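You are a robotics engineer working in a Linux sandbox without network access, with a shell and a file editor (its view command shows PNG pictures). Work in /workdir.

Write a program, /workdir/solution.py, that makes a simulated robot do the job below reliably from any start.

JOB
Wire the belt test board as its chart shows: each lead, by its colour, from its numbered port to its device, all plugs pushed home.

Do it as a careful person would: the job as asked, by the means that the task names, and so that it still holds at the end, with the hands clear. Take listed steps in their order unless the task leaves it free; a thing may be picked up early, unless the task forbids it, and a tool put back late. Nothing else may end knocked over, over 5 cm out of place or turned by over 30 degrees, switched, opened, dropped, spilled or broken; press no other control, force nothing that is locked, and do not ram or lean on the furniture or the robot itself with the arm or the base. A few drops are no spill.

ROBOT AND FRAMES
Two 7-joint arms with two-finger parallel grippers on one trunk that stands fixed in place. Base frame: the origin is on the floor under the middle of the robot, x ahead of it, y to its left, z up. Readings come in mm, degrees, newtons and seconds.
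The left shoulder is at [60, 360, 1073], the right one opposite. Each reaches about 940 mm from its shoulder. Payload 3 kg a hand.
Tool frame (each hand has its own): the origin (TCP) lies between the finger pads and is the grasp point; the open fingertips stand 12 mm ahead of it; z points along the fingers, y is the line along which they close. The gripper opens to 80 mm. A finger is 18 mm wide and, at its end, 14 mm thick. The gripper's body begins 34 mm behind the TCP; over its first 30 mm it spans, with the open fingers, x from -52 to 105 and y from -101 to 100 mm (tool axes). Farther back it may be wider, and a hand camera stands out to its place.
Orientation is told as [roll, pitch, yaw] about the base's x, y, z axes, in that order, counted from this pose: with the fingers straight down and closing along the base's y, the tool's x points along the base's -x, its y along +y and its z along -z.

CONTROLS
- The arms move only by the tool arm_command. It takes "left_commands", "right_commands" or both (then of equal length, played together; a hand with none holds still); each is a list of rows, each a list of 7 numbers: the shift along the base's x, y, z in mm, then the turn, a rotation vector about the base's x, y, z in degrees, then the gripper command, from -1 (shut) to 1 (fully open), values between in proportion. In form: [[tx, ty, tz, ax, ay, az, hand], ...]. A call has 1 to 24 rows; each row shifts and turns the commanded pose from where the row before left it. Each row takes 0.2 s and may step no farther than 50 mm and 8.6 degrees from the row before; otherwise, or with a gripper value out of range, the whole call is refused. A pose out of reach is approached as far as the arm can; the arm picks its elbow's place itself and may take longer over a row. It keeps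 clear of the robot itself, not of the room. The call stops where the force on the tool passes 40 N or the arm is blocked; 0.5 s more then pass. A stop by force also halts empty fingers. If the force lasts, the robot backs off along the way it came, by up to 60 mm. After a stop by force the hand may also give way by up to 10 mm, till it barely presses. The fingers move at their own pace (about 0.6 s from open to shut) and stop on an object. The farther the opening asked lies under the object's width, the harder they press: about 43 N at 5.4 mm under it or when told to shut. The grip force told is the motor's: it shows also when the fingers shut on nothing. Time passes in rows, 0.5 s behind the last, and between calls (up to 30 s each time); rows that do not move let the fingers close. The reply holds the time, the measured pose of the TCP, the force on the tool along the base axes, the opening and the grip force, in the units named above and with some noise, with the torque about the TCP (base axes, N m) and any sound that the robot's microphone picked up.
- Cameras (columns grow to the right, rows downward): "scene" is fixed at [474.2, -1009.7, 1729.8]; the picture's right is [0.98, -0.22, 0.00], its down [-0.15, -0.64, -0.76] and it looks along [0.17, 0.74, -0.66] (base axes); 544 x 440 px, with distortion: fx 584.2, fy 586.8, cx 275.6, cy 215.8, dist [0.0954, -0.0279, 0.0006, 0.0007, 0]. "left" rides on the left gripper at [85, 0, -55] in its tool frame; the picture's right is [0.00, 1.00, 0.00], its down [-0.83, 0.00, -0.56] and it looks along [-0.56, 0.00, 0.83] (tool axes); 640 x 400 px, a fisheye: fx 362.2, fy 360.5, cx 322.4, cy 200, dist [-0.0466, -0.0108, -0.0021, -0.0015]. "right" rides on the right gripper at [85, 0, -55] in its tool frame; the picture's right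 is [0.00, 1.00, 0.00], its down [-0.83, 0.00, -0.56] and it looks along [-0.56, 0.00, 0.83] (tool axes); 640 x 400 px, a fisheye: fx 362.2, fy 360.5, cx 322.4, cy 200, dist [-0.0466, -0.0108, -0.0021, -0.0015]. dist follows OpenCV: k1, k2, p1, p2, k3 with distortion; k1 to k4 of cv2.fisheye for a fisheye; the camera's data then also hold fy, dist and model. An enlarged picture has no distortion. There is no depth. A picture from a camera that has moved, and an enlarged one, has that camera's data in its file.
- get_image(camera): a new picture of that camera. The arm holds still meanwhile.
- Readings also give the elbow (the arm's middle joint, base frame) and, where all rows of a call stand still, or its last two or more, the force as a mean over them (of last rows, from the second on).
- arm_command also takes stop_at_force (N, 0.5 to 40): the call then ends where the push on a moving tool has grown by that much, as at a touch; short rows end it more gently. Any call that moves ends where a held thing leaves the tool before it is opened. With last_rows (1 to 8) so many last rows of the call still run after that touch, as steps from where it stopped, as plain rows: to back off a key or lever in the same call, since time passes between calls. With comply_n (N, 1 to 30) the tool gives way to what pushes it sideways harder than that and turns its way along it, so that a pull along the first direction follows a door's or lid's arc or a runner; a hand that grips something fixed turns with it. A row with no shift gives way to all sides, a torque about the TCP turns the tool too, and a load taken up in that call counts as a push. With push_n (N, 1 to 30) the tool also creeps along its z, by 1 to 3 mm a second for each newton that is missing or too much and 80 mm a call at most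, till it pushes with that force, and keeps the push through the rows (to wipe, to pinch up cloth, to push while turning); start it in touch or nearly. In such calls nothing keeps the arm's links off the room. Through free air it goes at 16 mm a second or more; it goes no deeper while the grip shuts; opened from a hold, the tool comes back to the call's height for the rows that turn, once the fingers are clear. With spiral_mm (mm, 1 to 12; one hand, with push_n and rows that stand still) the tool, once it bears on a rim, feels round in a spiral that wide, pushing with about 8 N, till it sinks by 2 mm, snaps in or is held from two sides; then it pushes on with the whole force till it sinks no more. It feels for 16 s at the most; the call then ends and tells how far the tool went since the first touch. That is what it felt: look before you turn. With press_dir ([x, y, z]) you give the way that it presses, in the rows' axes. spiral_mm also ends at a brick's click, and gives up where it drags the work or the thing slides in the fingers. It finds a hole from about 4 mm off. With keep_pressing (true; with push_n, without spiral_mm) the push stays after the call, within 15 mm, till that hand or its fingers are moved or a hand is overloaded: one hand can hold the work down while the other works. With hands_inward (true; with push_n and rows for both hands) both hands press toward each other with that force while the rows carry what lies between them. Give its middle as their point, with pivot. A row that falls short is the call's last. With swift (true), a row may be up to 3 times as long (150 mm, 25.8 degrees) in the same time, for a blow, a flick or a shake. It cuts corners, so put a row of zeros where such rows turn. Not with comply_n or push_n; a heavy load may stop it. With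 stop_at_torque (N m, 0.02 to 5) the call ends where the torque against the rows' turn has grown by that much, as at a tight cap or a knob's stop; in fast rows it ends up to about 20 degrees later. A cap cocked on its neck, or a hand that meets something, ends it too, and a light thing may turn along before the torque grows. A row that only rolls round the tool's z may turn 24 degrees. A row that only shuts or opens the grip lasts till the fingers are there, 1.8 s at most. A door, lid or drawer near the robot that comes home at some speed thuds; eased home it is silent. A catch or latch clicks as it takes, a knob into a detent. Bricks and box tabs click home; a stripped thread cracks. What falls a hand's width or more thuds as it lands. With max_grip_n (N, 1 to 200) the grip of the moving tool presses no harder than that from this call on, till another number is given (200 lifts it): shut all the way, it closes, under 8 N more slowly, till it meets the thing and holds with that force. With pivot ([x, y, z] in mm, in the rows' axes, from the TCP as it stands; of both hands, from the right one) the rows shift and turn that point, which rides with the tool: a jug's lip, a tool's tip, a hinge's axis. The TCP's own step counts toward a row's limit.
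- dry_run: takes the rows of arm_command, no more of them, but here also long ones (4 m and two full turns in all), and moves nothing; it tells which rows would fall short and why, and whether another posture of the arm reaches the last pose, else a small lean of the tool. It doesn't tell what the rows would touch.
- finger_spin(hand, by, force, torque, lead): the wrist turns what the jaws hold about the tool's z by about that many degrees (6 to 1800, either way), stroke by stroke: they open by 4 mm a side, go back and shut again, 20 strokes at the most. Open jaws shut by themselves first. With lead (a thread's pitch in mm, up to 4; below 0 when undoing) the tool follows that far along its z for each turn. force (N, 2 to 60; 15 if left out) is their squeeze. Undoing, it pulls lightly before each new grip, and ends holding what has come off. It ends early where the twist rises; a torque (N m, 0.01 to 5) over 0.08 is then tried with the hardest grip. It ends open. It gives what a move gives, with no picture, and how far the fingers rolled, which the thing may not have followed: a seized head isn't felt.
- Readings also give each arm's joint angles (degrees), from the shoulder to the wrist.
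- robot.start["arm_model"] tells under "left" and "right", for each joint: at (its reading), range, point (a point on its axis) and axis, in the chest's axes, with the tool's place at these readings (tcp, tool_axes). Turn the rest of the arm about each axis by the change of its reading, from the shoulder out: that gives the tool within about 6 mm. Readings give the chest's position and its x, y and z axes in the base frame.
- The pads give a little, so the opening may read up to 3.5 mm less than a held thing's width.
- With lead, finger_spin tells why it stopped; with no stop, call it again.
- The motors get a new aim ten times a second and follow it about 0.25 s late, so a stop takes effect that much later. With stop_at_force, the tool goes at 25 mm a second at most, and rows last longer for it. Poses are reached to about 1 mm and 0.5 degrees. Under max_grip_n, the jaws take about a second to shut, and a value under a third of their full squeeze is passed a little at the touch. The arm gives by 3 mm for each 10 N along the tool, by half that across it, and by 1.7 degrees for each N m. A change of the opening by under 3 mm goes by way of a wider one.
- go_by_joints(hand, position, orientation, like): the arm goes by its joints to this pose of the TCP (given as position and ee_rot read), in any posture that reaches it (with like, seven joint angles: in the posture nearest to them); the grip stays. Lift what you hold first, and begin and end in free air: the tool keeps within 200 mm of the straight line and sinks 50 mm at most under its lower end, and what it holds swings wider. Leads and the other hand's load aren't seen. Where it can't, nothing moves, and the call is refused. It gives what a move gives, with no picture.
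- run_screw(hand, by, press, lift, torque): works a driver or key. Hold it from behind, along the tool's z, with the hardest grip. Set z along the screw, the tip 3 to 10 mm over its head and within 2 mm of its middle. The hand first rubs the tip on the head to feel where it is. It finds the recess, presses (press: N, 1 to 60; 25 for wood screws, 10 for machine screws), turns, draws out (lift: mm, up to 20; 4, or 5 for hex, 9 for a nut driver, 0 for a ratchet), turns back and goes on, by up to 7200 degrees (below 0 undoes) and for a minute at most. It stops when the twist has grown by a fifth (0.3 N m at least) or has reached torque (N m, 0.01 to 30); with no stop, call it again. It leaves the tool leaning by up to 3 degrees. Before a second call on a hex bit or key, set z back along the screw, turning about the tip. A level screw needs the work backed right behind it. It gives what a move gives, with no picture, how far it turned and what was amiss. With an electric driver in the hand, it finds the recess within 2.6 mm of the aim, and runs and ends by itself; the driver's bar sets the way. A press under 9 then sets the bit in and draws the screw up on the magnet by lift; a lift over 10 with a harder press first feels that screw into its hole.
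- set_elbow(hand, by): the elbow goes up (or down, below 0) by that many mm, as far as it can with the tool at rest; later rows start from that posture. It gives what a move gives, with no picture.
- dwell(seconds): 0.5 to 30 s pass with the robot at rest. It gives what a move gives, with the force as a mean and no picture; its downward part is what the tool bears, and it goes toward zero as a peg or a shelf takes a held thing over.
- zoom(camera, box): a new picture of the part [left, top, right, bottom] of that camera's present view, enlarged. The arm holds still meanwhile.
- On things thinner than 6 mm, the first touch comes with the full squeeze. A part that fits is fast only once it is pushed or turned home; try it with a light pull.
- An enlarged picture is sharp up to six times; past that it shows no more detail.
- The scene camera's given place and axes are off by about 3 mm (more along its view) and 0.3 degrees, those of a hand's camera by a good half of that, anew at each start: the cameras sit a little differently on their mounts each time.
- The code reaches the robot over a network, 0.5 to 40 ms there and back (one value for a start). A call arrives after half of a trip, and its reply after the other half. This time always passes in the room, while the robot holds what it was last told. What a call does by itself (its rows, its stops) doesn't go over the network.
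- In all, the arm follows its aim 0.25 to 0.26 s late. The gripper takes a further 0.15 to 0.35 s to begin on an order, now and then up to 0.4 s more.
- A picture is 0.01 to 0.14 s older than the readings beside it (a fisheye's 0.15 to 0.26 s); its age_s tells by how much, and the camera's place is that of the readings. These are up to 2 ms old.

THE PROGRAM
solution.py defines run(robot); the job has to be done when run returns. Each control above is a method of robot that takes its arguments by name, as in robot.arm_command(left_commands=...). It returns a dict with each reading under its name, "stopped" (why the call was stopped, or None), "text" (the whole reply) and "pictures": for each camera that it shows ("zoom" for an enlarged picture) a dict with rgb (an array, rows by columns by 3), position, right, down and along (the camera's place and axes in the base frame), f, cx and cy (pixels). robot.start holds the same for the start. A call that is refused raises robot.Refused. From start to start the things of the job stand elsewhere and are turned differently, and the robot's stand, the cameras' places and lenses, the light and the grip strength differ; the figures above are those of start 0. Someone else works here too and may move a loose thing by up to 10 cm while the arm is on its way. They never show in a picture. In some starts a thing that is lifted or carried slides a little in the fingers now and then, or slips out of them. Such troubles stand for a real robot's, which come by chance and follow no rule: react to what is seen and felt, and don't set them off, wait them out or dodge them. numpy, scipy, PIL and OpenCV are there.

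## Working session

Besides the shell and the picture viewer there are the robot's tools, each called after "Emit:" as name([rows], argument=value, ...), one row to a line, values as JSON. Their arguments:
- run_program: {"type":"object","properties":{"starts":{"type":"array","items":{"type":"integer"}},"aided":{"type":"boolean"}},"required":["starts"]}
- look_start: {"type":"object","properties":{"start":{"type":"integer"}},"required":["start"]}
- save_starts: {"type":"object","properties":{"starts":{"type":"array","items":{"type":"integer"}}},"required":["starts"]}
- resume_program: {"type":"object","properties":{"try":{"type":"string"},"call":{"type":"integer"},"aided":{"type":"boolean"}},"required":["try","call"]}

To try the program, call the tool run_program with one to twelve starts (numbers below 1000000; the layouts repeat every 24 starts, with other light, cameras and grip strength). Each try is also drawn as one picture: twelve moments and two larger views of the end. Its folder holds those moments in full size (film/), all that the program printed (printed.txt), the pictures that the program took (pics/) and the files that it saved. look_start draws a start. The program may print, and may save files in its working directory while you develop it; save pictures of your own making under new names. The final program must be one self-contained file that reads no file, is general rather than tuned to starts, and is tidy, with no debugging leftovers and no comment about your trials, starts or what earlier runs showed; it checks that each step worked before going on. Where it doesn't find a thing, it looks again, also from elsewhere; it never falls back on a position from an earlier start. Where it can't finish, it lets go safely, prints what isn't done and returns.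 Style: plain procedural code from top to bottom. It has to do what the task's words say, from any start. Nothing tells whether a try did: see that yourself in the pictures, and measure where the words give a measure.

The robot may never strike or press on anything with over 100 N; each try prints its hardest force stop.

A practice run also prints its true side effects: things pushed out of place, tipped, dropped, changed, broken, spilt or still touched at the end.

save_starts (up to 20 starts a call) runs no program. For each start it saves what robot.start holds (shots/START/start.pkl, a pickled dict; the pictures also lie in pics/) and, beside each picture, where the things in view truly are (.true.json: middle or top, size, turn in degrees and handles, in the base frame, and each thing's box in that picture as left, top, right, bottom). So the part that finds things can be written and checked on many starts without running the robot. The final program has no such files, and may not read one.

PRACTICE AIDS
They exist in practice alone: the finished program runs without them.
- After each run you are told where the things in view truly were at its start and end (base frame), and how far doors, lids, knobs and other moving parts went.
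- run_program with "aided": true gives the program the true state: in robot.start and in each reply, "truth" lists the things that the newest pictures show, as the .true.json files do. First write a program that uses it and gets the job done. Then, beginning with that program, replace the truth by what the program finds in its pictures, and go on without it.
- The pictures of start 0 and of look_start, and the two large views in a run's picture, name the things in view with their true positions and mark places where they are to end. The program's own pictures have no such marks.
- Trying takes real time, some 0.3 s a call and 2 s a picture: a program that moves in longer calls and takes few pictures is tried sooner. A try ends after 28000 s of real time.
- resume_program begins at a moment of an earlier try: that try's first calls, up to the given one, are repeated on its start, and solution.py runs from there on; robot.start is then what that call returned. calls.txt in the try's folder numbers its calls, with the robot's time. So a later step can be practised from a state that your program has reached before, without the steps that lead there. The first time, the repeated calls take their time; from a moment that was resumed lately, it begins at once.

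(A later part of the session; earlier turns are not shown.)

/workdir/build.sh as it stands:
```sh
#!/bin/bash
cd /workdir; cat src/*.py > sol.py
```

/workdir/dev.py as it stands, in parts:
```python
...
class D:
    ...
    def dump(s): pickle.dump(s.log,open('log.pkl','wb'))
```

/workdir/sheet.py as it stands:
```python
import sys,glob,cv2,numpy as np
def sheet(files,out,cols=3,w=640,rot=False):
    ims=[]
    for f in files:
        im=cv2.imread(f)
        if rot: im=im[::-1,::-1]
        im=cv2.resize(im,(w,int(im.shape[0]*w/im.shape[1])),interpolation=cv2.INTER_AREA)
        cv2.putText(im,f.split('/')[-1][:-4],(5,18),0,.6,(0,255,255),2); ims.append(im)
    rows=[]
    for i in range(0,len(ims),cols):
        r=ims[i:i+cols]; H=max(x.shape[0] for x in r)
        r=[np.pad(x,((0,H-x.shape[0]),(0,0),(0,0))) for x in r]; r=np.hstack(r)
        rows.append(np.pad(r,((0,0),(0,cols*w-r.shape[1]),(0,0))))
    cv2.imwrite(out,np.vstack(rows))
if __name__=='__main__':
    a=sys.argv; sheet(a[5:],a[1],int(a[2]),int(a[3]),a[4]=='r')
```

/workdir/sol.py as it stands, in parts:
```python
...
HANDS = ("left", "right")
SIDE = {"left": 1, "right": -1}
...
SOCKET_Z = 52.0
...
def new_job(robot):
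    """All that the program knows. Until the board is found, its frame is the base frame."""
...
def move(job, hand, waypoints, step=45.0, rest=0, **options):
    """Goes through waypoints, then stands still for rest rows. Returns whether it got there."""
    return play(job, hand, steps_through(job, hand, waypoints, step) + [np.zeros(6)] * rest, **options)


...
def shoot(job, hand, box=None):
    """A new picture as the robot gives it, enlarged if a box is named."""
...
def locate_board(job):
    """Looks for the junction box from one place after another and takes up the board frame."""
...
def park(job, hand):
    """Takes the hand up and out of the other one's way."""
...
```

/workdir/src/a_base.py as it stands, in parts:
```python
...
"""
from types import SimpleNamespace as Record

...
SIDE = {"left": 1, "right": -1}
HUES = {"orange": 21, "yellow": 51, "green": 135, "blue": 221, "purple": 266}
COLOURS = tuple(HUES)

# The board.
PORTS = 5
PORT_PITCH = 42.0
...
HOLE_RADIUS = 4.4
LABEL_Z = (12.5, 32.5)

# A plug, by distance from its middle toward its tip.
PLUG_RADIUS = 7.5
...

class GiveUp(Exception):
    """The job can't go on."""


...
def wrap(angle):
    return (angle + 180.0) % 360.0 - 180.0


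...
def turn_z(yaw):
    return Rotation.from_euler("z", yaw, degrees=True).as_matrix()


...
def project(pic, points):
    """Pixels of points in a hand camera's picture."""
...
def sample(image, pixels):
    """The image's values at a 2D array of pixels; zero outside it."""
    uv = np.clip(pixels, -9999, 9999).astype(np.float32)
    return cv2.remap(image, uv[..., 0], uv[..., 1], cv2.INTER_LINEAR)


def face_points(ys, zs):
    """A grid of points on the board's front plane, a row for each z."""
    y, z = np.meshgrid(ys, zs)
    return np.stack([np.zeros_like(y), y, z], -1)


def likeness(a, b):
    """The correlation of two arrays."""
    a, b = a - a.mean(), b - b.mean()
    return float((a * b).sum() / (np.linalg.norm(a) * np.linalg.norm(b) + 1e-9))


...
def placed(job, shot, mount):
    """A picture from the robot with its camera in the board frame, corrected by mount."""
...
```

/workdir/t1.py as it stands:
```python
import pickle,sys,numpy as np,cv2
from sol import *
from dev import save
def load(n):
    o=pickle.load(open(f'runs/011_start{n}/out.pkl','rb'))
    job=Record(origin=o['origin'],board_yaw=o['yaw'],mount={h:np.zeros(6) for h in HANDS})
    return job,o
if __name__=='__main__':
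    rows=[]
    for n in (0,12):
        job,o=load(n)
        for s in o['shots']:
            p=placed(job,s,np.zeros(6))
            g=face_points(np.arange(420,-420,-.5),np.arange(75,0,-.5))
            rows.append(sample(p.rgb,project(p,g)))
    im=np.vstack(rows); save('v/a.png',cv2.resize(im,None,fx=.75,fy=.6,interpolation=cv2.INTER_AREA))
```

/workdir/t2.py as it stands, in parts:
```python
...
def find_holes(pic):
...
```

```bash
cd /workdir && cat > t3.py <<'E'
from t1 import *
from t2 import find_holes
import json,glob
def adjust(job, shots, prior):
    seen=[]
    for k,s in enumerate(shots):
        p=placed(job,s,np.zeros(6))
        for y,z,sc,l,sy,r in find_holes(p):
            if sy>.8 and l>.2 and sc>.2: seen.append((k,y,project(p,np.array([0,y,z]))))
    ys=np.sort([s[1] for s in seen])
    groups=[g for g in np.split(ys,np.nonzero(np.diff(ys)>6)[0]+1)]
    places=np.array([np.median(g) for g in groups])
    which=[int(np.argmin(abs(places-s[1]))) for s in seen]
    ports=[int(np.argmin(abs(places-o))) for o in (84,42,0,-42,-84)]
    def res(x):
        mount={'left':x[0:6],'right':x[6:12]}
        lens={'left':x[16:21],'right':x[21:26]}
        v=places+x[26:]; v[ports]=(84,42,0,-42,-84)
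        P=np.stack([0*v,v,0*v+SOCKET_Z],-1)@turn_z(x[15]).T+x[12:15]
        pics=[placed(job,s,mount[s['hand']]) for s in shots]
        for p,s in zip(pics,shots):
            l=lens[s['hand']]; p.focal=p.focal+l[0]+np.array([1,-1])*l[1]; p.centre=p.centre+l[2:4]; p.dist=np.array(p.dist)+[l[4]/100,0,0,0]
        r=[(project(pics[k],P[w])-px)/.15 for (k,_,px),w in zip(seen,which)]
        return np.concatenate([np.ravel(r),x[:12]/np.tile([1.2]*3+[.2]*3,2),x[12:16]/30,x[16:26]/np.tile(prior,2),x[26:]/30])
    f=optimize.least_squares(res,np.zeros(26+len(places)),loss='soft_l1',f_scale=2)
    r=res(f.x)[:2*len(seen)]*.15
    cov=np.linalg.inv(f.jac.T@f.jac)
    return f.x,places+f.x[26:],r,np.sqrt(np.diag(cov)),seen
np.set_printoptions(precision=2,suppress=True,linewidth=170)
for prior in ([3,.01,.01,.01,.01],[3,3,3,3,3]):
  print(prior)
  for n in (0,1,7,12,13,18):
    job,o=load(n)
    x,v,r,sd,seen=adjust(job,o['shots'],prior)
    print(n,'rms',r.std().round(3),np.abs(r).max().round(2),'org',job.origin+turn_z(job.board_yaw)@x[12:15],'yaw %.2f'%(job.board_yaw+x[15]),v[[0,1,2,-2,-1]])
    print('  ',x[:12],x[16:26]); 
  print(sd[:26])
r=r.reshape(-1,2)
for k in range(10): print(k,np.array([rr for rr,s in zip(r,seen) if s[0]==k]).T.ravel())
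E
python3 t3.py
```

```text
[3, 0.01, 0.01, 0.01, 0.01]
0 rms 0.317 2.09 org [784.82   0.28 739.57] yaw -0.05 [-344.05 -254.43 -174.69  210.52  335.6 ]
   [ 1.13 -0.62 -1.01  0.47  0.3  -0.01 -0.43  0.83 -0.49  0.21  0.11 -0.26] [ 0.4   0.   -0.    0.   -0.    0.41 -0.    0.   -0.   -0.  ]
1 rms 0.37 0.98 org [785.54   0.82 739.44] yaw -0.14 [-343.97 -254.53 -174.65  209.55  334.49]
   [-0.03  0.5   3.06  0.33  0.1   0.01  1.65 -0.42  1.29  0.09  0.16  0.05] [ 0.58 -0.    0.   -0.   -0.    1.48  0.    0.    0.    0.  ]
7 rms 0.315 0.91 org [785.09 -50.45 739.38] yaw -0.04 [-345.81 -255.41 -175.2   209.37  333.92]
   [ 2.22 -0.54  3.61 -0.31  0.07  0.41 -0.83  0.36  1.58 -0.05  0.23  0.04] [-1.41  0.   -0.   -0.    0.    0.31 -0.   -0.   -0.   -0.  ]
12 rms 0.418 1.16 org [785.8   -0.02 738.47] yaw -0.09 [-344.35 -254.42 -174.64  210.36  334.76]
   [-1.08 -1.76  1.26  0.22 -0.11 -0.02 -1.26 -0.33  0.57 -0.09 -0.05 -0.  ] [-2.57 -0.    0.   -0.    0.    2.16  0.    0.    0.   -0.  ]
13 rms 0.313 1.43 org [785.38  -0.31 739.55] yaw -0.14 [-345.1  -254.95 -175.05  210.39  335.51]
   [ 2.96  1.26 -0.24 -0.03  0.01  0.12  1.05  1.09 -1.22 -0.07  0.03  0.04] [-0.97 -0.    0.   -0.   -0.    0.53  0.    0.   -0.    0.  ]
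18 rms 0.49 2.0 org [784.05 100.09 739.96] yaw 0.08 [-344.49 -254.47 -174.62  210.43  334.77]
   [ 0.22  2.35 -7.34 -0.16 -0.04 -0.07  1.26  1.98 -0.55 -0.11 -0.1  -0.01] [ 5.1   0.    0.    0.   -0.    0.26  0.    0.    0.    0.  ]
[0.39 0.29 0.7  0.07 0.08 0.02 0.22 0.19 0.4  0.05 0.04 0.01 0.09 0.13 0.25 0.02 0.9  0.01 0.01 0.01 0.01 0.49 0.01 0.01 0.01 0.01]
[3, 3, 3, 3, 3]
0 rms 0.297 2.04 org [784.88   0.32 740.07] yaw -0.05 [-344.08 -254.51 -174.73  210.35  335.42]
   [ 1.07 -0.33 -1.73  0.54  0.41 -0.01 -0.51  0.89 -1.54  0.2  -0.2  -0.25] [ 1.58  0.38 -0.74  0.16 -0.44  2.06 -0.21  1.76 -0.62 -0.29]
1 rms 0.33 0.85 org [785.58   0.66 740.26] yaw -0.15 [-343.79 -254.43 -174.58  209.65  334.6 ]
   [-0.1   0.59  1.47  0.35  0.08 -0.04  1.49 -0.06  0.01  0.03 -0.23  0.05] [ 3.36 -0.69  0.17 -0.95 -0.46  3.09  0.52  2.35 -0.89 -0.45]
7 rms 0.281 0.89 org [785.09 -50.22 739.83] yaw -0.07 [-345.89 -255.56 -175.26  209.31  333.92]
   [ 2.32 -0.08  3.46 -0.35 -0.32  0.39 -0.57  0.19  0.51 -0.01  0.26  0.03] [-1.77  0.25  2.24 -0.25  0.2   2.18 -0.57 -0.04 -0.59 -0.35]
12 rms 0.389 1.69 org [785.98  -0.23 739.04] yaw -0.08 [-344.23 -254.42 -174.59  210.75  335.17]
   [-0.93 -1.94  0.05  0.11 -0.35 -0.04 -1.88  0.11 -1.32  0.03 -0.74 -0.01] [-1.44 -0.66  1.71 -1.8   0.25  5.65  0.16  3.67  0.47 -0.89]
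13 rms 0.267 1.09 org [785.46  -0.29 738.55] yaw -0.17 [-344.98 -254.88 -175.01  210.25  335.55]
   [ 3.06  0.95  0.63 -0.34 -0.52  0.08  1.11  0.76  0.31 -0.3  -0.07  0.03] [-1.98  0.49  3.45 -0.98  0.24 -1.86  0.72  0.65 -0.46  0.3 ]
18 rms 0.403 2.3 org [784.42 100.27 738.86] yaw -0.01 [-344.52 -254.53 -174.68  209.32  334.02]
   [ 0.67  2.68 -6.98 -0.3  -0.14 -0.05  1.54  1.7   1.02 -0.22 -0.17 -0.03] [ 7.03  2.46  1.56  0.89 -1.38 -2.33  0.57  0.73  0.37  0.5 ]
[0.29 0.25 0.71 0.11 0.17 0.02 0.19 0.23 0.6  0.09 0.16 0.01 0.09 0.11 0.39 0.02 1.04 0.21 0.99 0.59 0.19 0.85 0.2  0.88 0.43 0.15]
0 [-0.05  0.12 -0.16 -0.1  -0.12 -0.02  0.1   0.19  0.19  0.13  0.2   0.09  0.07  0.12]
1 [ 0.12  0.39  0.18  0.   -0.32 -0.4  -0.72 -0.71]
2 [ 0.03  0.61  0.02  0.13 -0.23 -1.14]
3 [ 0.18 -0.85 -1.64 -2.3   0.45  0.03  0.02  0.26]
4 [-0.32 -0.21  0.05  0.27  0.44 -0.   -0.01  0.04 -0.04 -0.01  0.07 -0.06]
5 [-0.5  -0.25 -0.2  -0.09 -0.04 -0.06 -0.2   0.05 -0.1  -0.25 -0.3  -0.41 -0.48 -0.36]
6 [-0.05  0.03 -0.17 -0.36 -0.14  0.05 -0.05 -0.14 -0.13 -0.08]
7 [-0.03  0.21 -0.05  0.02  0.09 -0.12 -0.28 -0.35]
8 [-0.09 -0.   -0.25 -0.11  0.03  0.61  0.43  0.24  0.04 -0.04]
9 [ 0.57  0.82  0.42  0.36  0.36  0.28  0.22  0.1   0.16  0.33  0.19  0.47  0.35  0.23  0.2  -0.11]
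```

```bash
cd /workdir && cat > solution.py <<'E'
import sys,time,pickle; sys.path.insert(0,'/workdir')
from sol import *
def run(robot):
    job=new_job(robot)
    park(job,'right')
    h=locate_board(job); print(h,job.origin,job.board_yaw)
    out={'origin':job.origin,'yaw':job.board_yaw,'shots':[],'later':[],'late':[]}
    for h in HANDS:
        s=SIDE[h]
        for x,y,z,yaw,lean in ((-95,50,160,0,32),(-95,280,160,0,32),(-85,200,110,-35,10),(-85,130,110,35,10),(-150,130,130,0,55)):
            move(job,h,[(np.array([x,s*y,z],float),s*yaw,lean)],rest=2)
            print(job.reading['t'],job.reading[h+'_position'],job.reading[h+'_ee_rot'],job.reading[h+'_joint angles'])
            out['shots'].append(shoot(job,h))
            job.reading=robot.dwell(seconds=1.0)
            print(job.reading['t'],job.reading[h+'_position'],job.reading[h+'_ee_rot'],job.reading[h+'_joint angles'])
            out['later'].append(shoot(job,h))
            job.reading=robot.dwell(seconds=2.0)
            print(job.reading['t'],job.reading[h+'_position'],job.reading[h+'_ee_rot'],job.reading[h+'_joint angles'])
            out['late'].append(shoot(job,h))
            print([out[k][-1]['position'] for k in ('shots','later','late')])
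        park(job,h)
    pickle.dump(out,open('out.pkl','wb'))
E
```

```text
(no output)
```

Emit:
run_program(starts=[18])

```text
start 18: the program ran to its end; ended at 77 s after 65 calls; force stops 0; side effects: none; picture: runs/012_start18/film.png
truly, at the start (base frame, mm): yellow lead middle [692.0, 475.0, 743.0]; yellow plug middle [674.0, 333.0, 747.0], turned 3.0 degrees; yellow plug middle [721.0, 335.0, 747.0], turned -178.0 degrees; green lead middle [692.0, -325.0, 744.0]; green plug middle [696.0, -182.0, 747.0], turned 169.0 degrees; green plug middle [743.0, -191.0, 747.0], turned 169.0 degrees; orange lead middle [620.0, 504.0, 743.0]; orange plug middle [582.0, 366.0, 747.0], turned -5.0 degrees; orange plug middle [629.0, 361.0, 747.0], turned 174.0 degrees; blue lead middle [684.0, -221.0, 743.0]; blue plug middle [679.0, -78.0, 747.0], turned 172.0 degrees; blue plug middle [727.0, -84.0, 747.0], turned 171.0 degrees; purple lead middle [676.0, 155.0, 743.0]; purple plug middle [575.0, 53.0, 747.0], turned -35.0 degrees; purple plug middle [614.0, 25.0, 747.0], turned 144.0 degrees
truly, at the end (base frame, mm): yellow lead middle [692.0, 475.0, 743.0]; yellow plug middle [674.0, 333.0, 747.0], turned 3.0 degrees; yellow plug middle [721.0, 335.0, 747.0], turned -178.0 degrees; green lead middle [692.0, -325.0, 744.0]; green plug middle [696.0, -182.0, 747.0], turned 169.0 degrees; green plug middle [743.0, -191.0, 747.0], turned 169.0 degrees; orange lead middle [620.0, 504.0, 743.0]; orange plug middle [582.0, 366.0, 747.0], turned -5.0 degrees; orange plug middle [629.0, 361.0, 747.0], turned 174.0 degrees; blue lead middle [684.0, -221.0, 743.0]; blue plug middle [679.0, -78.0, 747.0], turned 172.0 degrees; blue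 plug middle [727.0, -84.0, 747.0], turned 171.0 degrees; purple lead middle [676.0, 155.0, 743.0]; purple plug middle [575.0, 53.0, 747.0], turned -35.0 degrees; purple plug middle [614.0, 25.0, 747.0], turned 144.0 degrees
35.1, 37.2, 72.1]
27.7 [698.7, 229.1, 846.6] [0.3, -9.9, 35.1] [-9.4, 35.6, 23.1, 107.5, -35.1, 37.2, 72.1]
30.2 [698.7, 229.1, 846.6] [0.3, -9.9, 35.1] [-9.4, 35.6, 23.1, 107.5, -35.1, 37.2, 72.1]
[array([621.1, 174.3, 885.7]), array([621.1, 174.5, 885.7]), array([621.1, 174.5, 885.6])]
33.9 [636.3, 229.8, 866.6] [-0.1, -55.3, 0.0] [-54.8, 48.3, 65.2, 132.6, -147.1, 45.9, 118.8]
35.4 [636.3, 229.6, 866.5] [-0.1, -55.2, 0.0] [-54.8, 48.3, 65.2, 132.6, -147.0, 45.9, 118.8]
38.0 [636.3, 229.6, 866.5] [-0.1, -55.2, 0.0] [-54.8, 48.3, 65.2, 132.6, -147.0, 45.9, 118.8]
[array([541.1, 229.5, 827.4]), array([541. , 229.4, 827.3]), array([541. , 229.4, 827.3])]
43.3 [688.6, 51.0, 895.4] [0.2, -32.2, 0.0] [39.8, 38.9, -7.4, 96.8, -37.6, 21.8, 67.5]
44.8 [688.3, 51.1, 895.5] [0.2, -32.2, 0.0] [39.8, 38.9, -7.4, 96.8, -37.7, 21.8, 67.6]
47.4 [688.3, 51.0, 895.5] [0.2, -32.2, 0.0] [39.8, 38.9, -7.4, 96.8, -37.7, 21.8, 67.6]
[array([586.9,  50.9, 896.2]), array([586.8,  51. , 896.3]), array([586.8,  51. , 896.3])]
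49.5 [691.4, -183.2, 896.0] [-0.2, -31.8, 0.4] [23.3, 26.3, -12.0, 121.0, -42.0, 3.1, 55.1]
51.1 [691.5, -183.3, 896.2] [-0.2, -31.8, 0.3] [23.3, 26.3, -12.0, 121.0, -42.0, 3.1, 55.1]
53.6 [691.5, -183.3, 896.2] [-0.2, -31.8, 0.3] [23.3, 26.3, -12.0, 121.0, -42.0, 3.1, 55.1]
[array([ 590.2, -183.4,  897.8]), array([ 590.2, -183.4,  897.9]), array([ 590.2, -183.4,  897.9])]
56.2 [701.3, -100.8, 846.7] [0.2, -10.2, 35.4] [-2.8, 41.3, 26.5, 101.1, -25.3, 33.4, 1.2]
57.8 [701.3, -100.8, 846.7] [0.2, -10.2, 35.4] [-2.8, 41.3, 26.5, 101.1, -25.3, 33.4, 1.2]
60.3 [701.3, -100.8, 846.7] [0.2, -10.2, 35.4] [-2.8, 41.3, 26.5, 101.1, -25.3, 33.4, 1.2]
[array([ 625.3, -154.8,  885.3]), array([ 625.2, -154.8,  885.4]), array([ 625.2, -154.8,  885.4])]
63.1 [700.3, -29.9, 847.7] [0.0, -10.0, -34.8] [24.1, 43.9, 5.6, 88.4, -18.3, 44.6, 75.5]
64.6 [700.4, -30.0, 848.0] [0.1, -10.0, -34.8] [24.0, 43.8, 5.6, 88.4, -18.3, 44.6, 75.4]
67.2 [700.4, -30.0, 848.0] [0.1, -10.0, -34.8] [24.0, 43.8, 5.6, 88.4, -18.3, 44.6, 75.4]
[array([623.5,  23.5, 886.8]), array([623.6,  23.4, 886.9]), array([623.6,  23.4, 887. ])]
70.6 [635.5, -31.1, 866.6] [-0.2, -54.8, 0.3] [92.7, 72.0, -74.8, 118.6, -49.8, -23.4, 119.8]
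72.2 [635.6, -31.3, 866.4] [-0.3, -54.9, 0.3] [92.7, 72.0, -74.8, 118.6, -49.8, -23.3, 119.8]
74.7 [635.6, -31.3, 866.4] [-0.3, -54.9, 0.3] [92.7, 72.0, -74.8, 118.6, -49.8, -23.3, 119.8]
[array([541.5, -31.2, 828.2]), array([541.6, -31.3, 828. ]), array([541.6, -31.3, 828. ])]
```

```bash
cd /workdir && cat > t4.py <<'E'
exec(open('t3.py').read().split("np.set_printoptions")[0])
np.set_printoptions(precision=2,suppress=True,linewidth=170)
o=pickle.load(open('runs/012_start18/out.pkl','rb'))
job=Record(origin=o['origin'],board_yaw=o['yaw'],mount={h:np.zeros(6) for h in HANDS})
for key in ('shots','later','late'):
    x,v,r,sd,seen=adjust(job,o[key],[.01]*5)
    print(key,'rms',r.std().round(3),np.abs(r).max().round(2),'org',job.origin+turn_z(job.board_yaw)@x[12:15],'yaw %.2f'%(job.board_yaw+x[15]),v[[0,1,2,-2,-1]])
    print('  ',x[:12]); 
    r=r.reshape(-1,2)
    for k in range(10): print(k,np.array([rr for rr,s in zip(r,seen) if s[0]==k]).T.ravel())
E
python3 t4.py; head -40 runs/012_start18/printed.txt
```

```text
shots rms 0.369 0.89 org [784.02 100.13 738.85] yaw 0.01 [-344.   -254.23 -174.45  210.21  335.57]
   [ 0.38  0.55 -2.33 -0.    0.   -0.03  1.89  0.62  0.26 -0.04 -0.03  0.01]
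0 [ 0.76  0.54  0.48  0.55  0.31  0.07 -0.15 -0.18 -0.24 -0.11 -0.15 -0.16 -0.16 -0.06]
1 [ 0.04 -0.07 -0.05 -0.    0.14 -0.01  0.15  0.09]
2 [-0.03  0.15  0.48  0.   -0.14 -0.7 ]
3 [-0.07 -0.36 -0.64 -0.89  0.17  0.12  0.21  0.25]
4 [ 0.03 -0.06 -0.31 -0.3  -0.29  0.04  0.03 -0.06  0.14  0.27  0.33 -0.2 ]
5 [-0.24  0.1  -0.    0.33  0.52  0.67  0.59  0.51 -0.   -0.2  -0.38 -0.42 -0.52 -0.48 -0.38 -0.53]
6 [ 0.15  0.28  0.09 -0.42 -0.31  0.04 -0.04 -0.01  0.08  0.03]
7 [-0.04 -0.05 -0.55 -0.35 -0.12 -0.2  -0.35 -0.34]
8 [ 0.18 -0.06 -0.56 -0.34 -0.2   0.88  0.82  0.46  0.1  -0.27]
9 [-0.41 -0.09 -0.04 -0.22  0.36  0.31  0.41  0.73  0.83  0.84  0.73  0.72]
later rms 0.248 0.66 org [783.9  100.24 739.2 ] yaw 0.16 [-344.83 -254.68 -174.71  209.96  334.95]
   [-0.08  0.47 -2.47  0.03 -0.08 -0.    1.35  0.71  0.03  0.05 -0.07  0.07]
0 [ 0.34  0.18  0.15  0.07  0.01 -0.05 -0.26 -0.17 -0.13 -0.02 -0.05 -0.11 -0.1   0.05]
1 [-0.13  0.01  0.02  0.   -0.03 -0.01  0.04 -0.06]
2 [ 0.06  0.23  0.25  0.19  0.04 -0.58]
3 [-0.19 -0.3  -0.31 -0.49  0.17  0.13  0.25  0.04]
4 [-0.01 -0.13  0.21  0.11  0.03  0.16  0.22 -0.09 -0.1  -0.03]
5 [-0.17 -0.1  -0.04  0.11  0.24  0.35  0.28  0.29  0.09 -0.01 -0.16 -0.21 -0.29 -0.26 -0.18 -0.25]
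6 [ 0.13  0.39  0.22 -0.19 -0.2   0.31  0.11  0.09  0.03 -0.04]
7 [-0.07  0.04 -0.25 -0.25 -0.06 -0.22 -0.42 -0.49]
8 [-0.04 -0.13 -0.52 -0.44 -0.39  0.45  0.26  0.15 -0.07 -0.18]
9 [-0.3   0.13  0.42  0.35  0.34  0.62  0.66  0.62]
late rms 0.265 0.65 org [783.86 100.19 739.18] yaw 0.17 [-344.82 -254.71 -174.74  209.92  334.92]
   [-0.07  0.56 -2.49  0.01 -0.07  0.    1.27  0.52  0.06  0.09 -0.08  0.07]
0 [ 0.44  0.27  0.24  0.13  0.03 -0.08 -0.32 -0.17 -0.11  0.01 -0.01 -0.07 -0.07  0.06]
1 [-0.1   0.05 -0.01  0.   -0.03 -0.01  0.02 -0.12]
2 [ 0.11  0.29  0.29  0.17  0.   -0.65]
3 [-0.22 -0.32 -0.32 -0.48  0.14  0.12  0.27  0.13]
4 [-0.02  0.22  0.08 -0.18 -0.14  0.18 -0.17 -0.1  -0.08  0.21]
5 [-0.24 -0.18 -0.05  0.12  0.27  0.37  0.35  0.32  0.03 -0.06 -0.18 -0.22 -0.31 -0.29 -0.19 -0.25]
6 [ 0.14  0.35  0.21 -0.14 -0.19  0.29  0.12  0.08  0.05 -0.04]
7 [-0.1   0.03 -0.22 -0.23 -0.04 -0.25 -0.48 -0.56]
8 [ 0.04 -0.13 -0.6  -0.54 -0.46  0.3   0.19  0.1  -0.06 -0.17]
9 [-0.35  0.06  0.08  0.47  0.38  0.26  0.57  0.59  0.61  0.61]
left [785.01209502  99.83339259 736.90759255] 0.2506368567592075
6.3 [689.5, 149.9, 897.1] [-0.3, -31.8, 0.6] [14.3, 26.8, 0.3, 117.0, -56.4, 9.3, 69.0]
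7.8 [689.5, 149.8, 897.3] [-0.3, -31.8, 0.6] [14.3, 26.8, 0.3, 117.0, -56.4, 9.4, 69.0]
10.4 [689.5, 149.8, 897.3] [-0.3, -31.8, 0.6] [14.3, 26.8, 0.3, 117.0, -56.4, 9.4, 69.0]
[array([586.7, 149. , 899. ]), array([586.7, 149. , 899.1]), array([586.6, 149. , 899.1])]
12.5 [689.6, 381.0, 896.5] [0.2, -32.4, 0.1] [-16.4, 24.5, 7.3, 125.7, -50.7, -3.0, 40.9]
14.1 [689.5, 381.2, 896.4] [0.2, -32.4, 0.2] [-16.4, 24.5, 7.3, 125.7, -50.7, -3.0, 40.9]
16.7 [689.5, 381.2, 896.4] [0.2, -32.4, 0.2] [-16.4, 24.5, 7.3, 125.7, -50.7, -3.0, 40.9]
[array([586.5, 380.2, 897. ]), array([586.4, 380.2, 896.9]), array([586.4, 380.2, 896.9])]
19.2 [700.0, 297.9, 846.0] [-0.4, -9.8, -34.6] [-37.0, 41.9, 43.1, 110.7, -39.0, 34.4, -6.2]
20.8 [699.9, 298.0, 846.0] [-0.4, -9.8, -34.5] [-37.0, 41.9, 43.1, 110.7, -39.0, 34.4, -6.2]
23.3 [699.9, 298.0, 846.0] [-0.4, -9.8, -34.5] [-37.0, 41.9, 43.1, 110.7, -39.0, 34.4, -6.2]
[array([622. , 350.5, 885.6]), array([621.9, 350.6, 885.6]), array([621.9, 350.5, 885.6])]
26.1 [698.7, 229.0, 846.6] [0.3, -9.9, 35.2] [-9.3, 35.6, 23.1, 107.5, -35.1, 37.2, 72.1]
27.7 [698.7, 229.1, 846.6] [0.3, -9.9, 35.1] [-9.4, 35.6, 23.1, 107.5, -35.1, 37.2, 72.1]
30.2 [698.7, 229.1, 846.6] [0.3, -9.9, 35.1] [-9.4, 35.6, 23.1, 107.5, -35.1, 37.2, 72.1]
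[array([621.1, 174.3, 885.7]), array([621.1, 174.5, 885.7]), array([621.1, 174.5, 885.6])]
33.9 [636.3, 229.8, 866.6] [-0.1, -55.3, 0.0] [-54.8, 48.3, 65.2, 132.6, -147.1, 45.9, 118.8]
35.4 [636.3, 229.6, 866.5] [-0.1, -55.2, 0.0] [-54.8, 48.3, 65.2, 132.6, -147.0, 45.9, 118.8]
38.0 [636.3, 229.6, 866.5] [-0.1, -55.2, 0.0] [-54.8, 48.3, 65.2, 132.6, -147.0, 45.9, 118.8]
[array([541.1, 229.5, 827.4]), array([541. , 229.4, 827.3]), array([541. , 229.4, 827.3])]
43.3 [688.6, 51.0, 895.4] [0.2, -32.2, 0.0] [39.8, 38.9, -7.4, 96.8, -37.6, 21.8, 67.5]
44.8 [688.3, 51.1, 895.5] [0.2, -32.2, 0.0] [39.8, 38.9, -7.4, 96.8, -37.7, 21.8, 67.6]
47.4 [688.3, 51.0, 895.5] [0.2, -32.2, 0.0] [39.8, 38.9, -7.4, 96.8, -37.7, 21.8, 67.6]
[array([586.9,  50.9, 896.2]), array([586.8,  51. , 896.3]), array([586.8,  51. , 896.3])]
49.5 [691.4, -183.2, 896.0] [-0.2, -31.8, 0.4] [23.3, 26.3, -12.0, 121.0, -42.0, 3.1, 55.1]
51.1 [691.5, -183.3, 896.2] [-0.2, -31.8, 0.3] [23.3, 26.3, -12.0, 121.0, -42.0, 3.1, 55.1]
53.6 [691.5, -183.3, 896.2] [-0.2, -31.8, 0.3] [23.3, 26.3, -12.0, 121.0, -42.0, 3.1, 55.1]
[array([ 590.2, -183.4,  897.8]), array([ 590.2, -183.4,  897.9]), array([ 590.2, -183.4,  897.9])]
56.2 [701.3, -100.8, 846.7] [0.2, -10.2, 35.4] [-2.8, 41.3, 26.5, 101.1, -25.3, 33.4, 1.2]
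57.8 [701.3, -100.8, 846.7] [0.2, -10.2, 35.4] [-2.8, 41.3, 26.5, 101.1, -25.3, 33.4, 1.2]
60.3 [701.3, -100.8, 846.7] [0.2, -10.2, 35.4] [-2.8, 41.3, 26.5, 101.1, -25.3, 33.4, 1.2]
[array([ 625.3, -154.8,  885.3]), array([ 625.2, -154.8,  885.4]), array([ 625.2, -154.8,  885.4])]
63.1 [700.3, -29.9, 847.7] [0.0, -10.0, -34.8] [24.1, 43.9, 5.6, 88.4, -18.3, 44.6, 75.5]
64.6 [700.4, -30.0, 848.0] [0.1, -10.0, -34.8] [24.0, 43.8, 5.6, 88.4, -18.3, 44.6, 75.4]
67.2 [700.4, -30.0, 848.0] [0.1, -10.0, -34.8] [24.0, 43.8, 5.6, 88.4, -18.3, 44.6, 75.4]
[array([623.5,  23.5, 886.8]), array([623.6,  23.4, 886.9]), array([623.6,  23.4, 887. ])]
70.6 [635.5, -31.1, 866.6] [-0.2, -54.8, 0.3] [92.7, 72.0, -74.8, 118.6, -49.8, -23.4, 119.8]
72.2 [635.6, -31.3, 866.4] [-0.3, -54.9, 0.3] [92.7, 72.0, -74.8, 118.6, -49.8, -23.3, 119.8]
74.7 [635.6, -31.3, 866.4] [-0.3, -54.9, 0.3] [92.7, 72.0, -74.8, 118.6, -49.8, -23.3, 119.8]
```

```bash
cd /workdir && cat > src/c_calib.py <<'E'
# ---------------------------------------------------------------- sockets and calibration

def find_holes(pic, ys, zs):
    """Socket holes in a part of the board's front plane, as (y, z, pixels to the mm)."""
    pixels = project(pic, face_points(ys, zs))
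    face = np.log(sample(pic.grey, pixels) + 6.0)
    r = np.hypot(*np.mgrid[-14:15, -14:15]) * FACE_STEP
    ring = np.exp(-((r - HOLE_RADIUS - 0.7) / 0.7) ** 2)
    disc = np.exp(-((r - HOLE_RADIUS + 1.3) / 0.9) ** 2)
    score = cv2.filter2D(face, -1, ring / ring.sum() - disc / disc.sum())
    sharpness = np.minimum(*(np.linalg.norm(np.gradient(pixels, axis=a), axis=-1) for a in (0, 1))) / FACE_STEP
    peaks = (score == ndimage.maximum_filter(score, 31)) & (score > 0.15) & (sharpness > 0.6)
    peaks &= ((pixels > 12) & (pixels < np.array(pic.grey.shape[::-1]) - 12)).all(-1)
    holes = []
    for i, j in np.argwhere(peaks[14:-14, 14:-14]) + 14:
        patch = face[i - 14:i + 15, j - 14:j + 15][r < HOLE_RADIUS + 1.2]
        if likeness(patch, patch[::-1]) > 0.8:
            dy, dz = (FACE_STEP * (a - c) / (2 * (a - 2 * b + c))
                      for a, b, c in (score[i, j - 1:j + 2], score[i - 1:i + 2, j]))
            holes.append((ys[j] + dy, zs[i] + dz, sharpness[i, j]))
    return holes


def adjust(job, shots):
    """Fits the board frame, the sockets and the cameras' mounts to all holes seen in the shots."""
    seen = []
    for index, shot in enumerate(shots):
        pic = placed(job, shot, job.mount[shot["hand"]])
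        for y, z, sharpness in find_holes(pic, np.arange(-480.0, 480, FACE_STEP),
                                          SOCKET_Z + np.arange(-14.0, 14, FACE_STEP)):
            seen.append((y, index, project(pic, [0.0, y, z]), sharpness))
    seen.sort(key=lambda sight: sight[0])
    if len(seen) < 4 * PORTS:
        raise GiveUp("the sockets weren't seen well enough")
    which = np.cumsum(np.diff([sight[0] for sight in seen], prepend=seen[0][0]) > 6)
    guess = ndimage.median([sight[0] for sight in seen], which, np.unique(which))
    ports = np.round(guess / PORT_PITCH) * PORT_PITCH
    is_port = (np.abs(guess) < PORTS / 2 * PORT_PITCH) & (np.abs(guess - ports) < 6)

    def misses(x):
        ys = np.where(is_port, ports, guess + x[16:])
        points = face_points(ys, [SOCKET_Z])[0] @ turn_z(x[15]).T + x[12:15]
        pics = [placed(job, shot, x[:6] if shot["hand"] == "left" else x[6:12]) for shot in shots]
        pixels = [project(pics[index], points[k]) - pixel for (_, index, pixel, _), k in zip(seen, which)]
        return np.concatenate([np.ravel(pixels) / 0.35, x[:12] / np.tile(np.repeat([1.5, 0.2], 3), 2), x[12:] / 30])

    x = optimize.least_squares(misses, np.zeros(16 + len(guess)), loss="soft_l1", f_scale=2.0).x
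    job.mount = {"left": x[:6], "right": x[6:12]}
    job.origin = job.origin + turn_z(job.board_yaw) @ x[12:15]
    job.board_yaw += x[15]
    job.sockets = []
    for k, y in enumerate(np.where(is_port, ports, guess + x[16:])):
        sights = sorted((sight for sight, own in zip(seen, which) if own == k), key=lambda sight: -sight[3])
        grid = face_points(y - np.arange(-44.0, 44, FACE_STEP), np.arange(LABEL_Z[1] + 2, LABEL_Z[0] - 2, -FACE_STEP))
        pics = [placed(job, shots[sight[1]], job.mount[shots[sight[1]]["hand"]]) for sight in sights[:3]]
        job.sockets.append(Record(y=y, is_port=is_port[k], labels=[sample(p.grey, project(p, grid)) for p in pics]))


def bench_colour(pic):
    """The colour in which the camera shows the bare bench."""
    x, y = np.meshgrid(np.arange(-150.0, -30, 3), pic.position[1] + np.arange(-90.0, 90, 3))
    colour = np.median(sample(pic.rgb, project(pic, np.stack([x, y, 0 * x], -1))), axis=(0, 1))
    return (colour / colour.mean()).astype(np.float32)


def hue_masks(pic, white):
    """For each lead colour, how well the pixels show it, from 0 to 1."""
    hue, saturation, value = cv2.split(cv2.cvtColor(pic.rgb.astype(np.float32) / white, cv2.COLOR_RGB2HSV))
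    lit = np.clip((value - 10) / 8, 0, 1)
    return {colour: lit * np.clip((17 - np.abs(wrap(hue - own))) / 4, 0, 1)
            * np.clip((saturation / full - 0.35) / 0.4, 0, 1) for colour, (own, full) in SHADES.items()}


# ---------------------------------------------------------------- the chart

def colour_bars(mask):
    """The left and right ends of the longest level bars in a mask."""
    count, labels, stats, _ = cv2.connectedComponentsWithStats((mask > 0.5).astype(np.uint8))
    bars = []
    for label in 1 + np.argsort(-stats[1:, 2])[:3]:
        left, _, width, height, area = stats[label]
        if width > 50 and width > 3 * height and area > 0.25 * width * height:
            rows, columns = np.nonzero(labels == label)
            line = np.polyfit(columns, rows, 1)
            bars.append(np.array([[x, np.polyval(line, x)] for x in (left, left + width - 1)]))
    return bars


def lettering(cell):
    """The part of a chart's cell that its lettering fills, without the frame."""
    ink = (cell < 0.72 * np.percentile(cell, 80)).astype(np.uint8)
    _, _, stats, middles = cv2.connectedComponentsWithStats(ink)
    left, top, width, height, area = stats.T
    letters = (height > 0.22 * len(cell)) & (height < 0.68 * len(cell)) & (area > 0.22 * width * height)
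    letters &= (width > 3) & (np.abs(middles[:, 1] - len(cell) / 2) < 0.15 * len(cell))
    if not letters.any():
        return None
    return cell[top[letters].min() - 2:(top + height)[letters].max() + 2,
                max(left[letters].min() - 2, 0):(left + width)[letters].max() + 2]


def chart_rows(pic, white):
    """For each colour, the lettering to the left and to the right of its bar on the chart."""
    upright = Record(rgb=pic.rgb[::-1, ::-1])
    grey = np.ascontiguousarray(pic.grey[::-1, ::-1])
    masks = hue_masks(upright, white)
    layout = np.array([[x, 60.0 * row] for row in range(len(COLOURS)) for x in (0.0, 240.0)])
    for bars in product(*(colour_bars(masks[colour]) for colour in COLOURS)):
        order = np.argsort([bar[:, 1].mean() for bar in bars])
        ends = np.concatenate([bars[k] for k in order])
        warp = cv2.findHomography(layout, ends)[0]
        if warp is None or np.abs(cv2.perspectiveTransform(layout[None], warp)[0] - ends).max() > 4:
            continue
        rows = {}
        for row, k in enumerate(order):
            cells = [np.stack(np.meshgrid(np.arange(*span), 60.0 * row + np.arange(-28, 28)), -1)
                     for span in ((-64.0, -8), (246.0, 398))]
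            rows[COLOURS[k]] = [lettering(sample(grey, cv2.perspectiveTransform(cell, warp))) for cell in cells]
        if all(text is not None for pair in rows.values() for text in pair):
            return rows
    return None


def label_match(text, socket):
    """How well lettering from the chart fits the label under a socket."""
    best = -1.0
    for label, height, stretch in product(socket.labels, range(18, 42, 2), np.geomspace(0.75, 1.35, 13)):
        width = int(round(height * stretch * text.shape[1] / text.shape[0]))
        first = (label.shape[1] - width) // 2 - 6
        if first >= 0:
            scaled = cv2.resize(text, (width, height), interpolation=cv2.INTER_AREA)
            best = max(best, cv2.matchTemplate(label[:, first:first + width + 12], scaled, cv2.TM_CCOEFF_NORMED).max())
    return best


def match_chart(job, rows):
    """Each colour's port and device, or None where the labels don't clearly answer to the chart."""
    wiring = {colour: [] for colour in COLOURS}
    for column, is_port in enumerate((True, False)):
        sockets = [socket for socket in job.sockets if socket.is_port == is_port]
        if len(sockets) < len(COLOURS):
            return None
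        scores = np.array([[label_match(rows[colour][column], socket) for socket in sockets] for colour in COLOURS])
        for row, k in zip(*optimize.linear_sum_assignment(-scores)):
            if scores[row, k] < max(0.55, scores[row].max()):
                return None
            wiring[COLOURS[row]].append(sockets[k].y)
        DEBUG("chart scores", np.round(scores, 2))
    return wiring


E
python3 - <<'E'
import re
s=open('/workdir/src/a_base.py').read()
s=s.replace('''HUES = {"orange": 21, "yellow": 51, "green": 135, "blue": 221, "purple": 266}
COLOURS = tuple(HUES)
''','''
# The leads' colours, as hue and saturation.
SHADES = {"orange": (21, 0.76), "yellow": (51, 0.77), "green": (135, 0.58), "blue": (221, 0.69),
          "purple": (266, 0.50)}
COLOURS = tuple(SHADES)
''').replace("LABEL_Z = (12.5, 32.5)\n","LABEL_Z = (12.5, 32.5)\nFACE_STEP = 0.5\n").replace("from types import","from itertools import product\nfrom types import")
s=s.replace('''class GiveUp(Exception):''','''def DEBUG(*a): print(*a)


class GiveUp(Exception):''')
open('/workdir/src/a_base.py','w').write(s)
E
./build.sh; cat > t5.py <<'E'
from t1 import *
import time
np.set_printoptions(precision=2,suppress=True,linewidth=170)
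import sol
sol.DEBUG=lambda t,s: print(t,'best',s.max(1),'second',np.sort(s,1)[:,-2])
ims=[]
for n in (0,1,7,12,13,18):
    job,o=load(n); t=time.time()
    adjust(job,o['shots'])
    print(n,job.origin,job.board_yaw,np.array([s.y for s in job.sockets]),time.time()-t)
    for c in o['chart']:
        h=c['hand']
        white=bench_colour(placed(job,[s for s in o['top'] if s['hand']==h][0],job.mount[h]))
        rows=chart_rows(placed(job,c,job.mount[h]),white)
        if rows is None: print('none'); continue
        w=match_chart(job,rows); print({k:np.round(v) .tolist()for k,v in w.items()} if w else None,time.time()-t)
        ims.append(np.hstack([np.pad(t_,((0,45-t_.shape[0]),(0,(50,150)[i]-t_.shape[1]))) for k in COLOURS for i,t_ in enumerate(rows[k])]))
cv2.imwrite('v/a.png',np.vstack(ims))
E
python3 t5.py
```

```text
0 [784.74   0.46 739.36] -0.025538890803876058 [-344.09 -254.47 -174.71  -84.    -42.      0.     42.     84.    210.49  335.72] 1.1687719821929932
chart scores best [0.97 0.97 0.96 0.97 0.97] second [0.71 0.8  0.71 0.71 0.64]
chart scores best [0.89 0.91 0.95 0.92 0.92] second [0.59 0.4  0.4  0.43 0.39]
{'orange': [0.0, -344.0], 'yellow': [84.0, -175.0], 'green': [42.0, 336.0], 'blue': [-42.0, 210.0], 'purple': [-84.0, -254.0]} 45.2386212348938
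chart scores best [0.98 0.98 0.96 0.98 0.96] second [0.71 0.8  0.72 0.73 0.63]
chart scores best [0.9  0.9  0.95 0.93 0.92] second [0.59 0.4  0.4  0.43 0.41]
{'orange': [0.0, -344.0], 'yellow': [84.0, -175.0], 'green': [42.0, 336.0], 'blue': [-42.0, 210.0], 'purple': [-84.0, -254.0]} 89.27088737487793
1 [785.42   0.74 739.18] -0.16553007350356375 [-343.98 -254.52 -174.67  -84.    -42.     -0.     42.     84.    209.56  334.51] 1.2344927787780762
chart scores best [0.98 0.98 0.98 0.98 0.97] second [0.71 0.81 0.71 0.73 0.62]
chart scores best [0.91 0.93 0.93 0.92 0.93] second [0.56 0.41 0.39 0.44 0.42]
{'orange': [-0.0, -344.0], 'yellow': [84.0, -175.0], 'green': [42.0, 335.0], 'blue': [-42.0, 210.0], 'purple': [-84.0, -255.0]} 42.6428644657135
chart scores best [0.98 0.97 0.97 0.97 0.96] second [0.72 0.81 0.72 0.71 0.64]
chart scores best [0.92 0.9  0.92 0.89 0.91] second [0.56 0.39 0.39 0.43 0.42]
{'orange': [-0.0, -344.0], 'yellow': [84.0, -175.0], 'green': [42.0, 335.0], 'blue': [-42.0, 210.0], 'purple': [-84.0, -255.0]} 87.51275944709778
7 [785.15 -50.55 739.59] -0.07784698198105178 [-345.68 -255.31 -175.14  -84.    -42.      0.     42.     84.    209.42  334.  ] 1.580404281616211
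none
none
12 [785.78  -0.03 738.37] -0.17063627525752298 [-344.34 -254.45 -174.72  -84.    -42.     -0.     42.     84.    210.34  334.88] 1.6551742553710938
chart scores best [0.98 0.98 0.98 0.95 0.97] second [0.72 0.82 0.71 0.75 0.62]
chart scores best [0.89 0.89 0.93 0.88 0.93] second [0.59 0.43 0.41 0.44 0.43]
{'orange': [-0.0, -344.0], 'yellow': [84.0, -175.0], 'green': [42.0, 335.0], 'blue': [-42.0, 210.0], 'purple': [-84.0, -254.0]} 47.44087839126587
none
13 [785.39  -0.47 739.51] -0.16388443088036067 [-345.07 -254.91 -175.04  -84.    -42.      0.     42.     84.    210.3   335.55] 1.241396188735962
chart scores best [0.97 0.98 0.97 0.97 0.97] second [0.7  0.82 0.71 0.72 0.63]
None 48.311291456222534
chart scores best [0.97 0.98 0.97 0.98 0.96] second [0.72 0.83 0.71 0.75 0.65]
chart scores best [0.9  0.91 0.95 0.92 0.84] second [0.54 0.4  0.4  0.41 0.39]
{'orange': [0.0, -345.0], 'yellow': [84.0, -175.0], 'green': [42.0, 336.0], 'blue': [-42.0, 210.0], 'purple': [-84.0, -255.0]} 94.63482069969177
18 [783.77 100.01 739.79] 0.1206069457321996 [-344.49 -254.49 -174.67  -84.    -42.      0.     42.     84.    210.01  334.35] 1.220322847366333
none
none[ WARN:0@323.455] global loadsave.cpp:1063 imwrite_ Unsupported depth image for selected encoder is fallbacked to CV_8U.
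```

View /workdir/v/a.png

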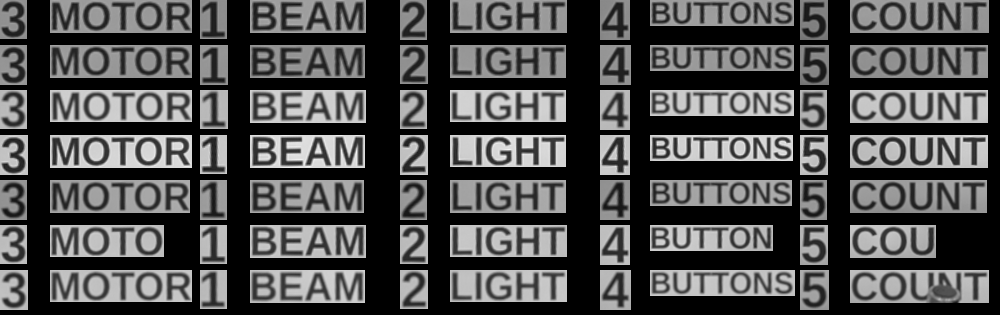

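```bash
cd /workdir && python3 sheet.py v/a.png 4 400 r $(for n in 7 12 13 18; do ls runs/011_start$n/pics/*zoom.png; done); for n in 7 18; do grep -n "" runs/011_start$n/calls.txt | sed -n 15,20p | cut -c1-200; done
```

```text
15:15 18.1 s zoom
16:16 20.3 s arm_command
17:17 20.3 s get_image
18:18 22.4 s arm_command
19:19 22.4 s get_image
20:20 23.9 s arm_command
15:15 19.5 s zoom
16:16 21.7 s arm_command
17:17 21.8 s get_image
18:18 24.4 s arm_command
19:19 24.4 s get_image
20:20 25.6 s arm_command
```

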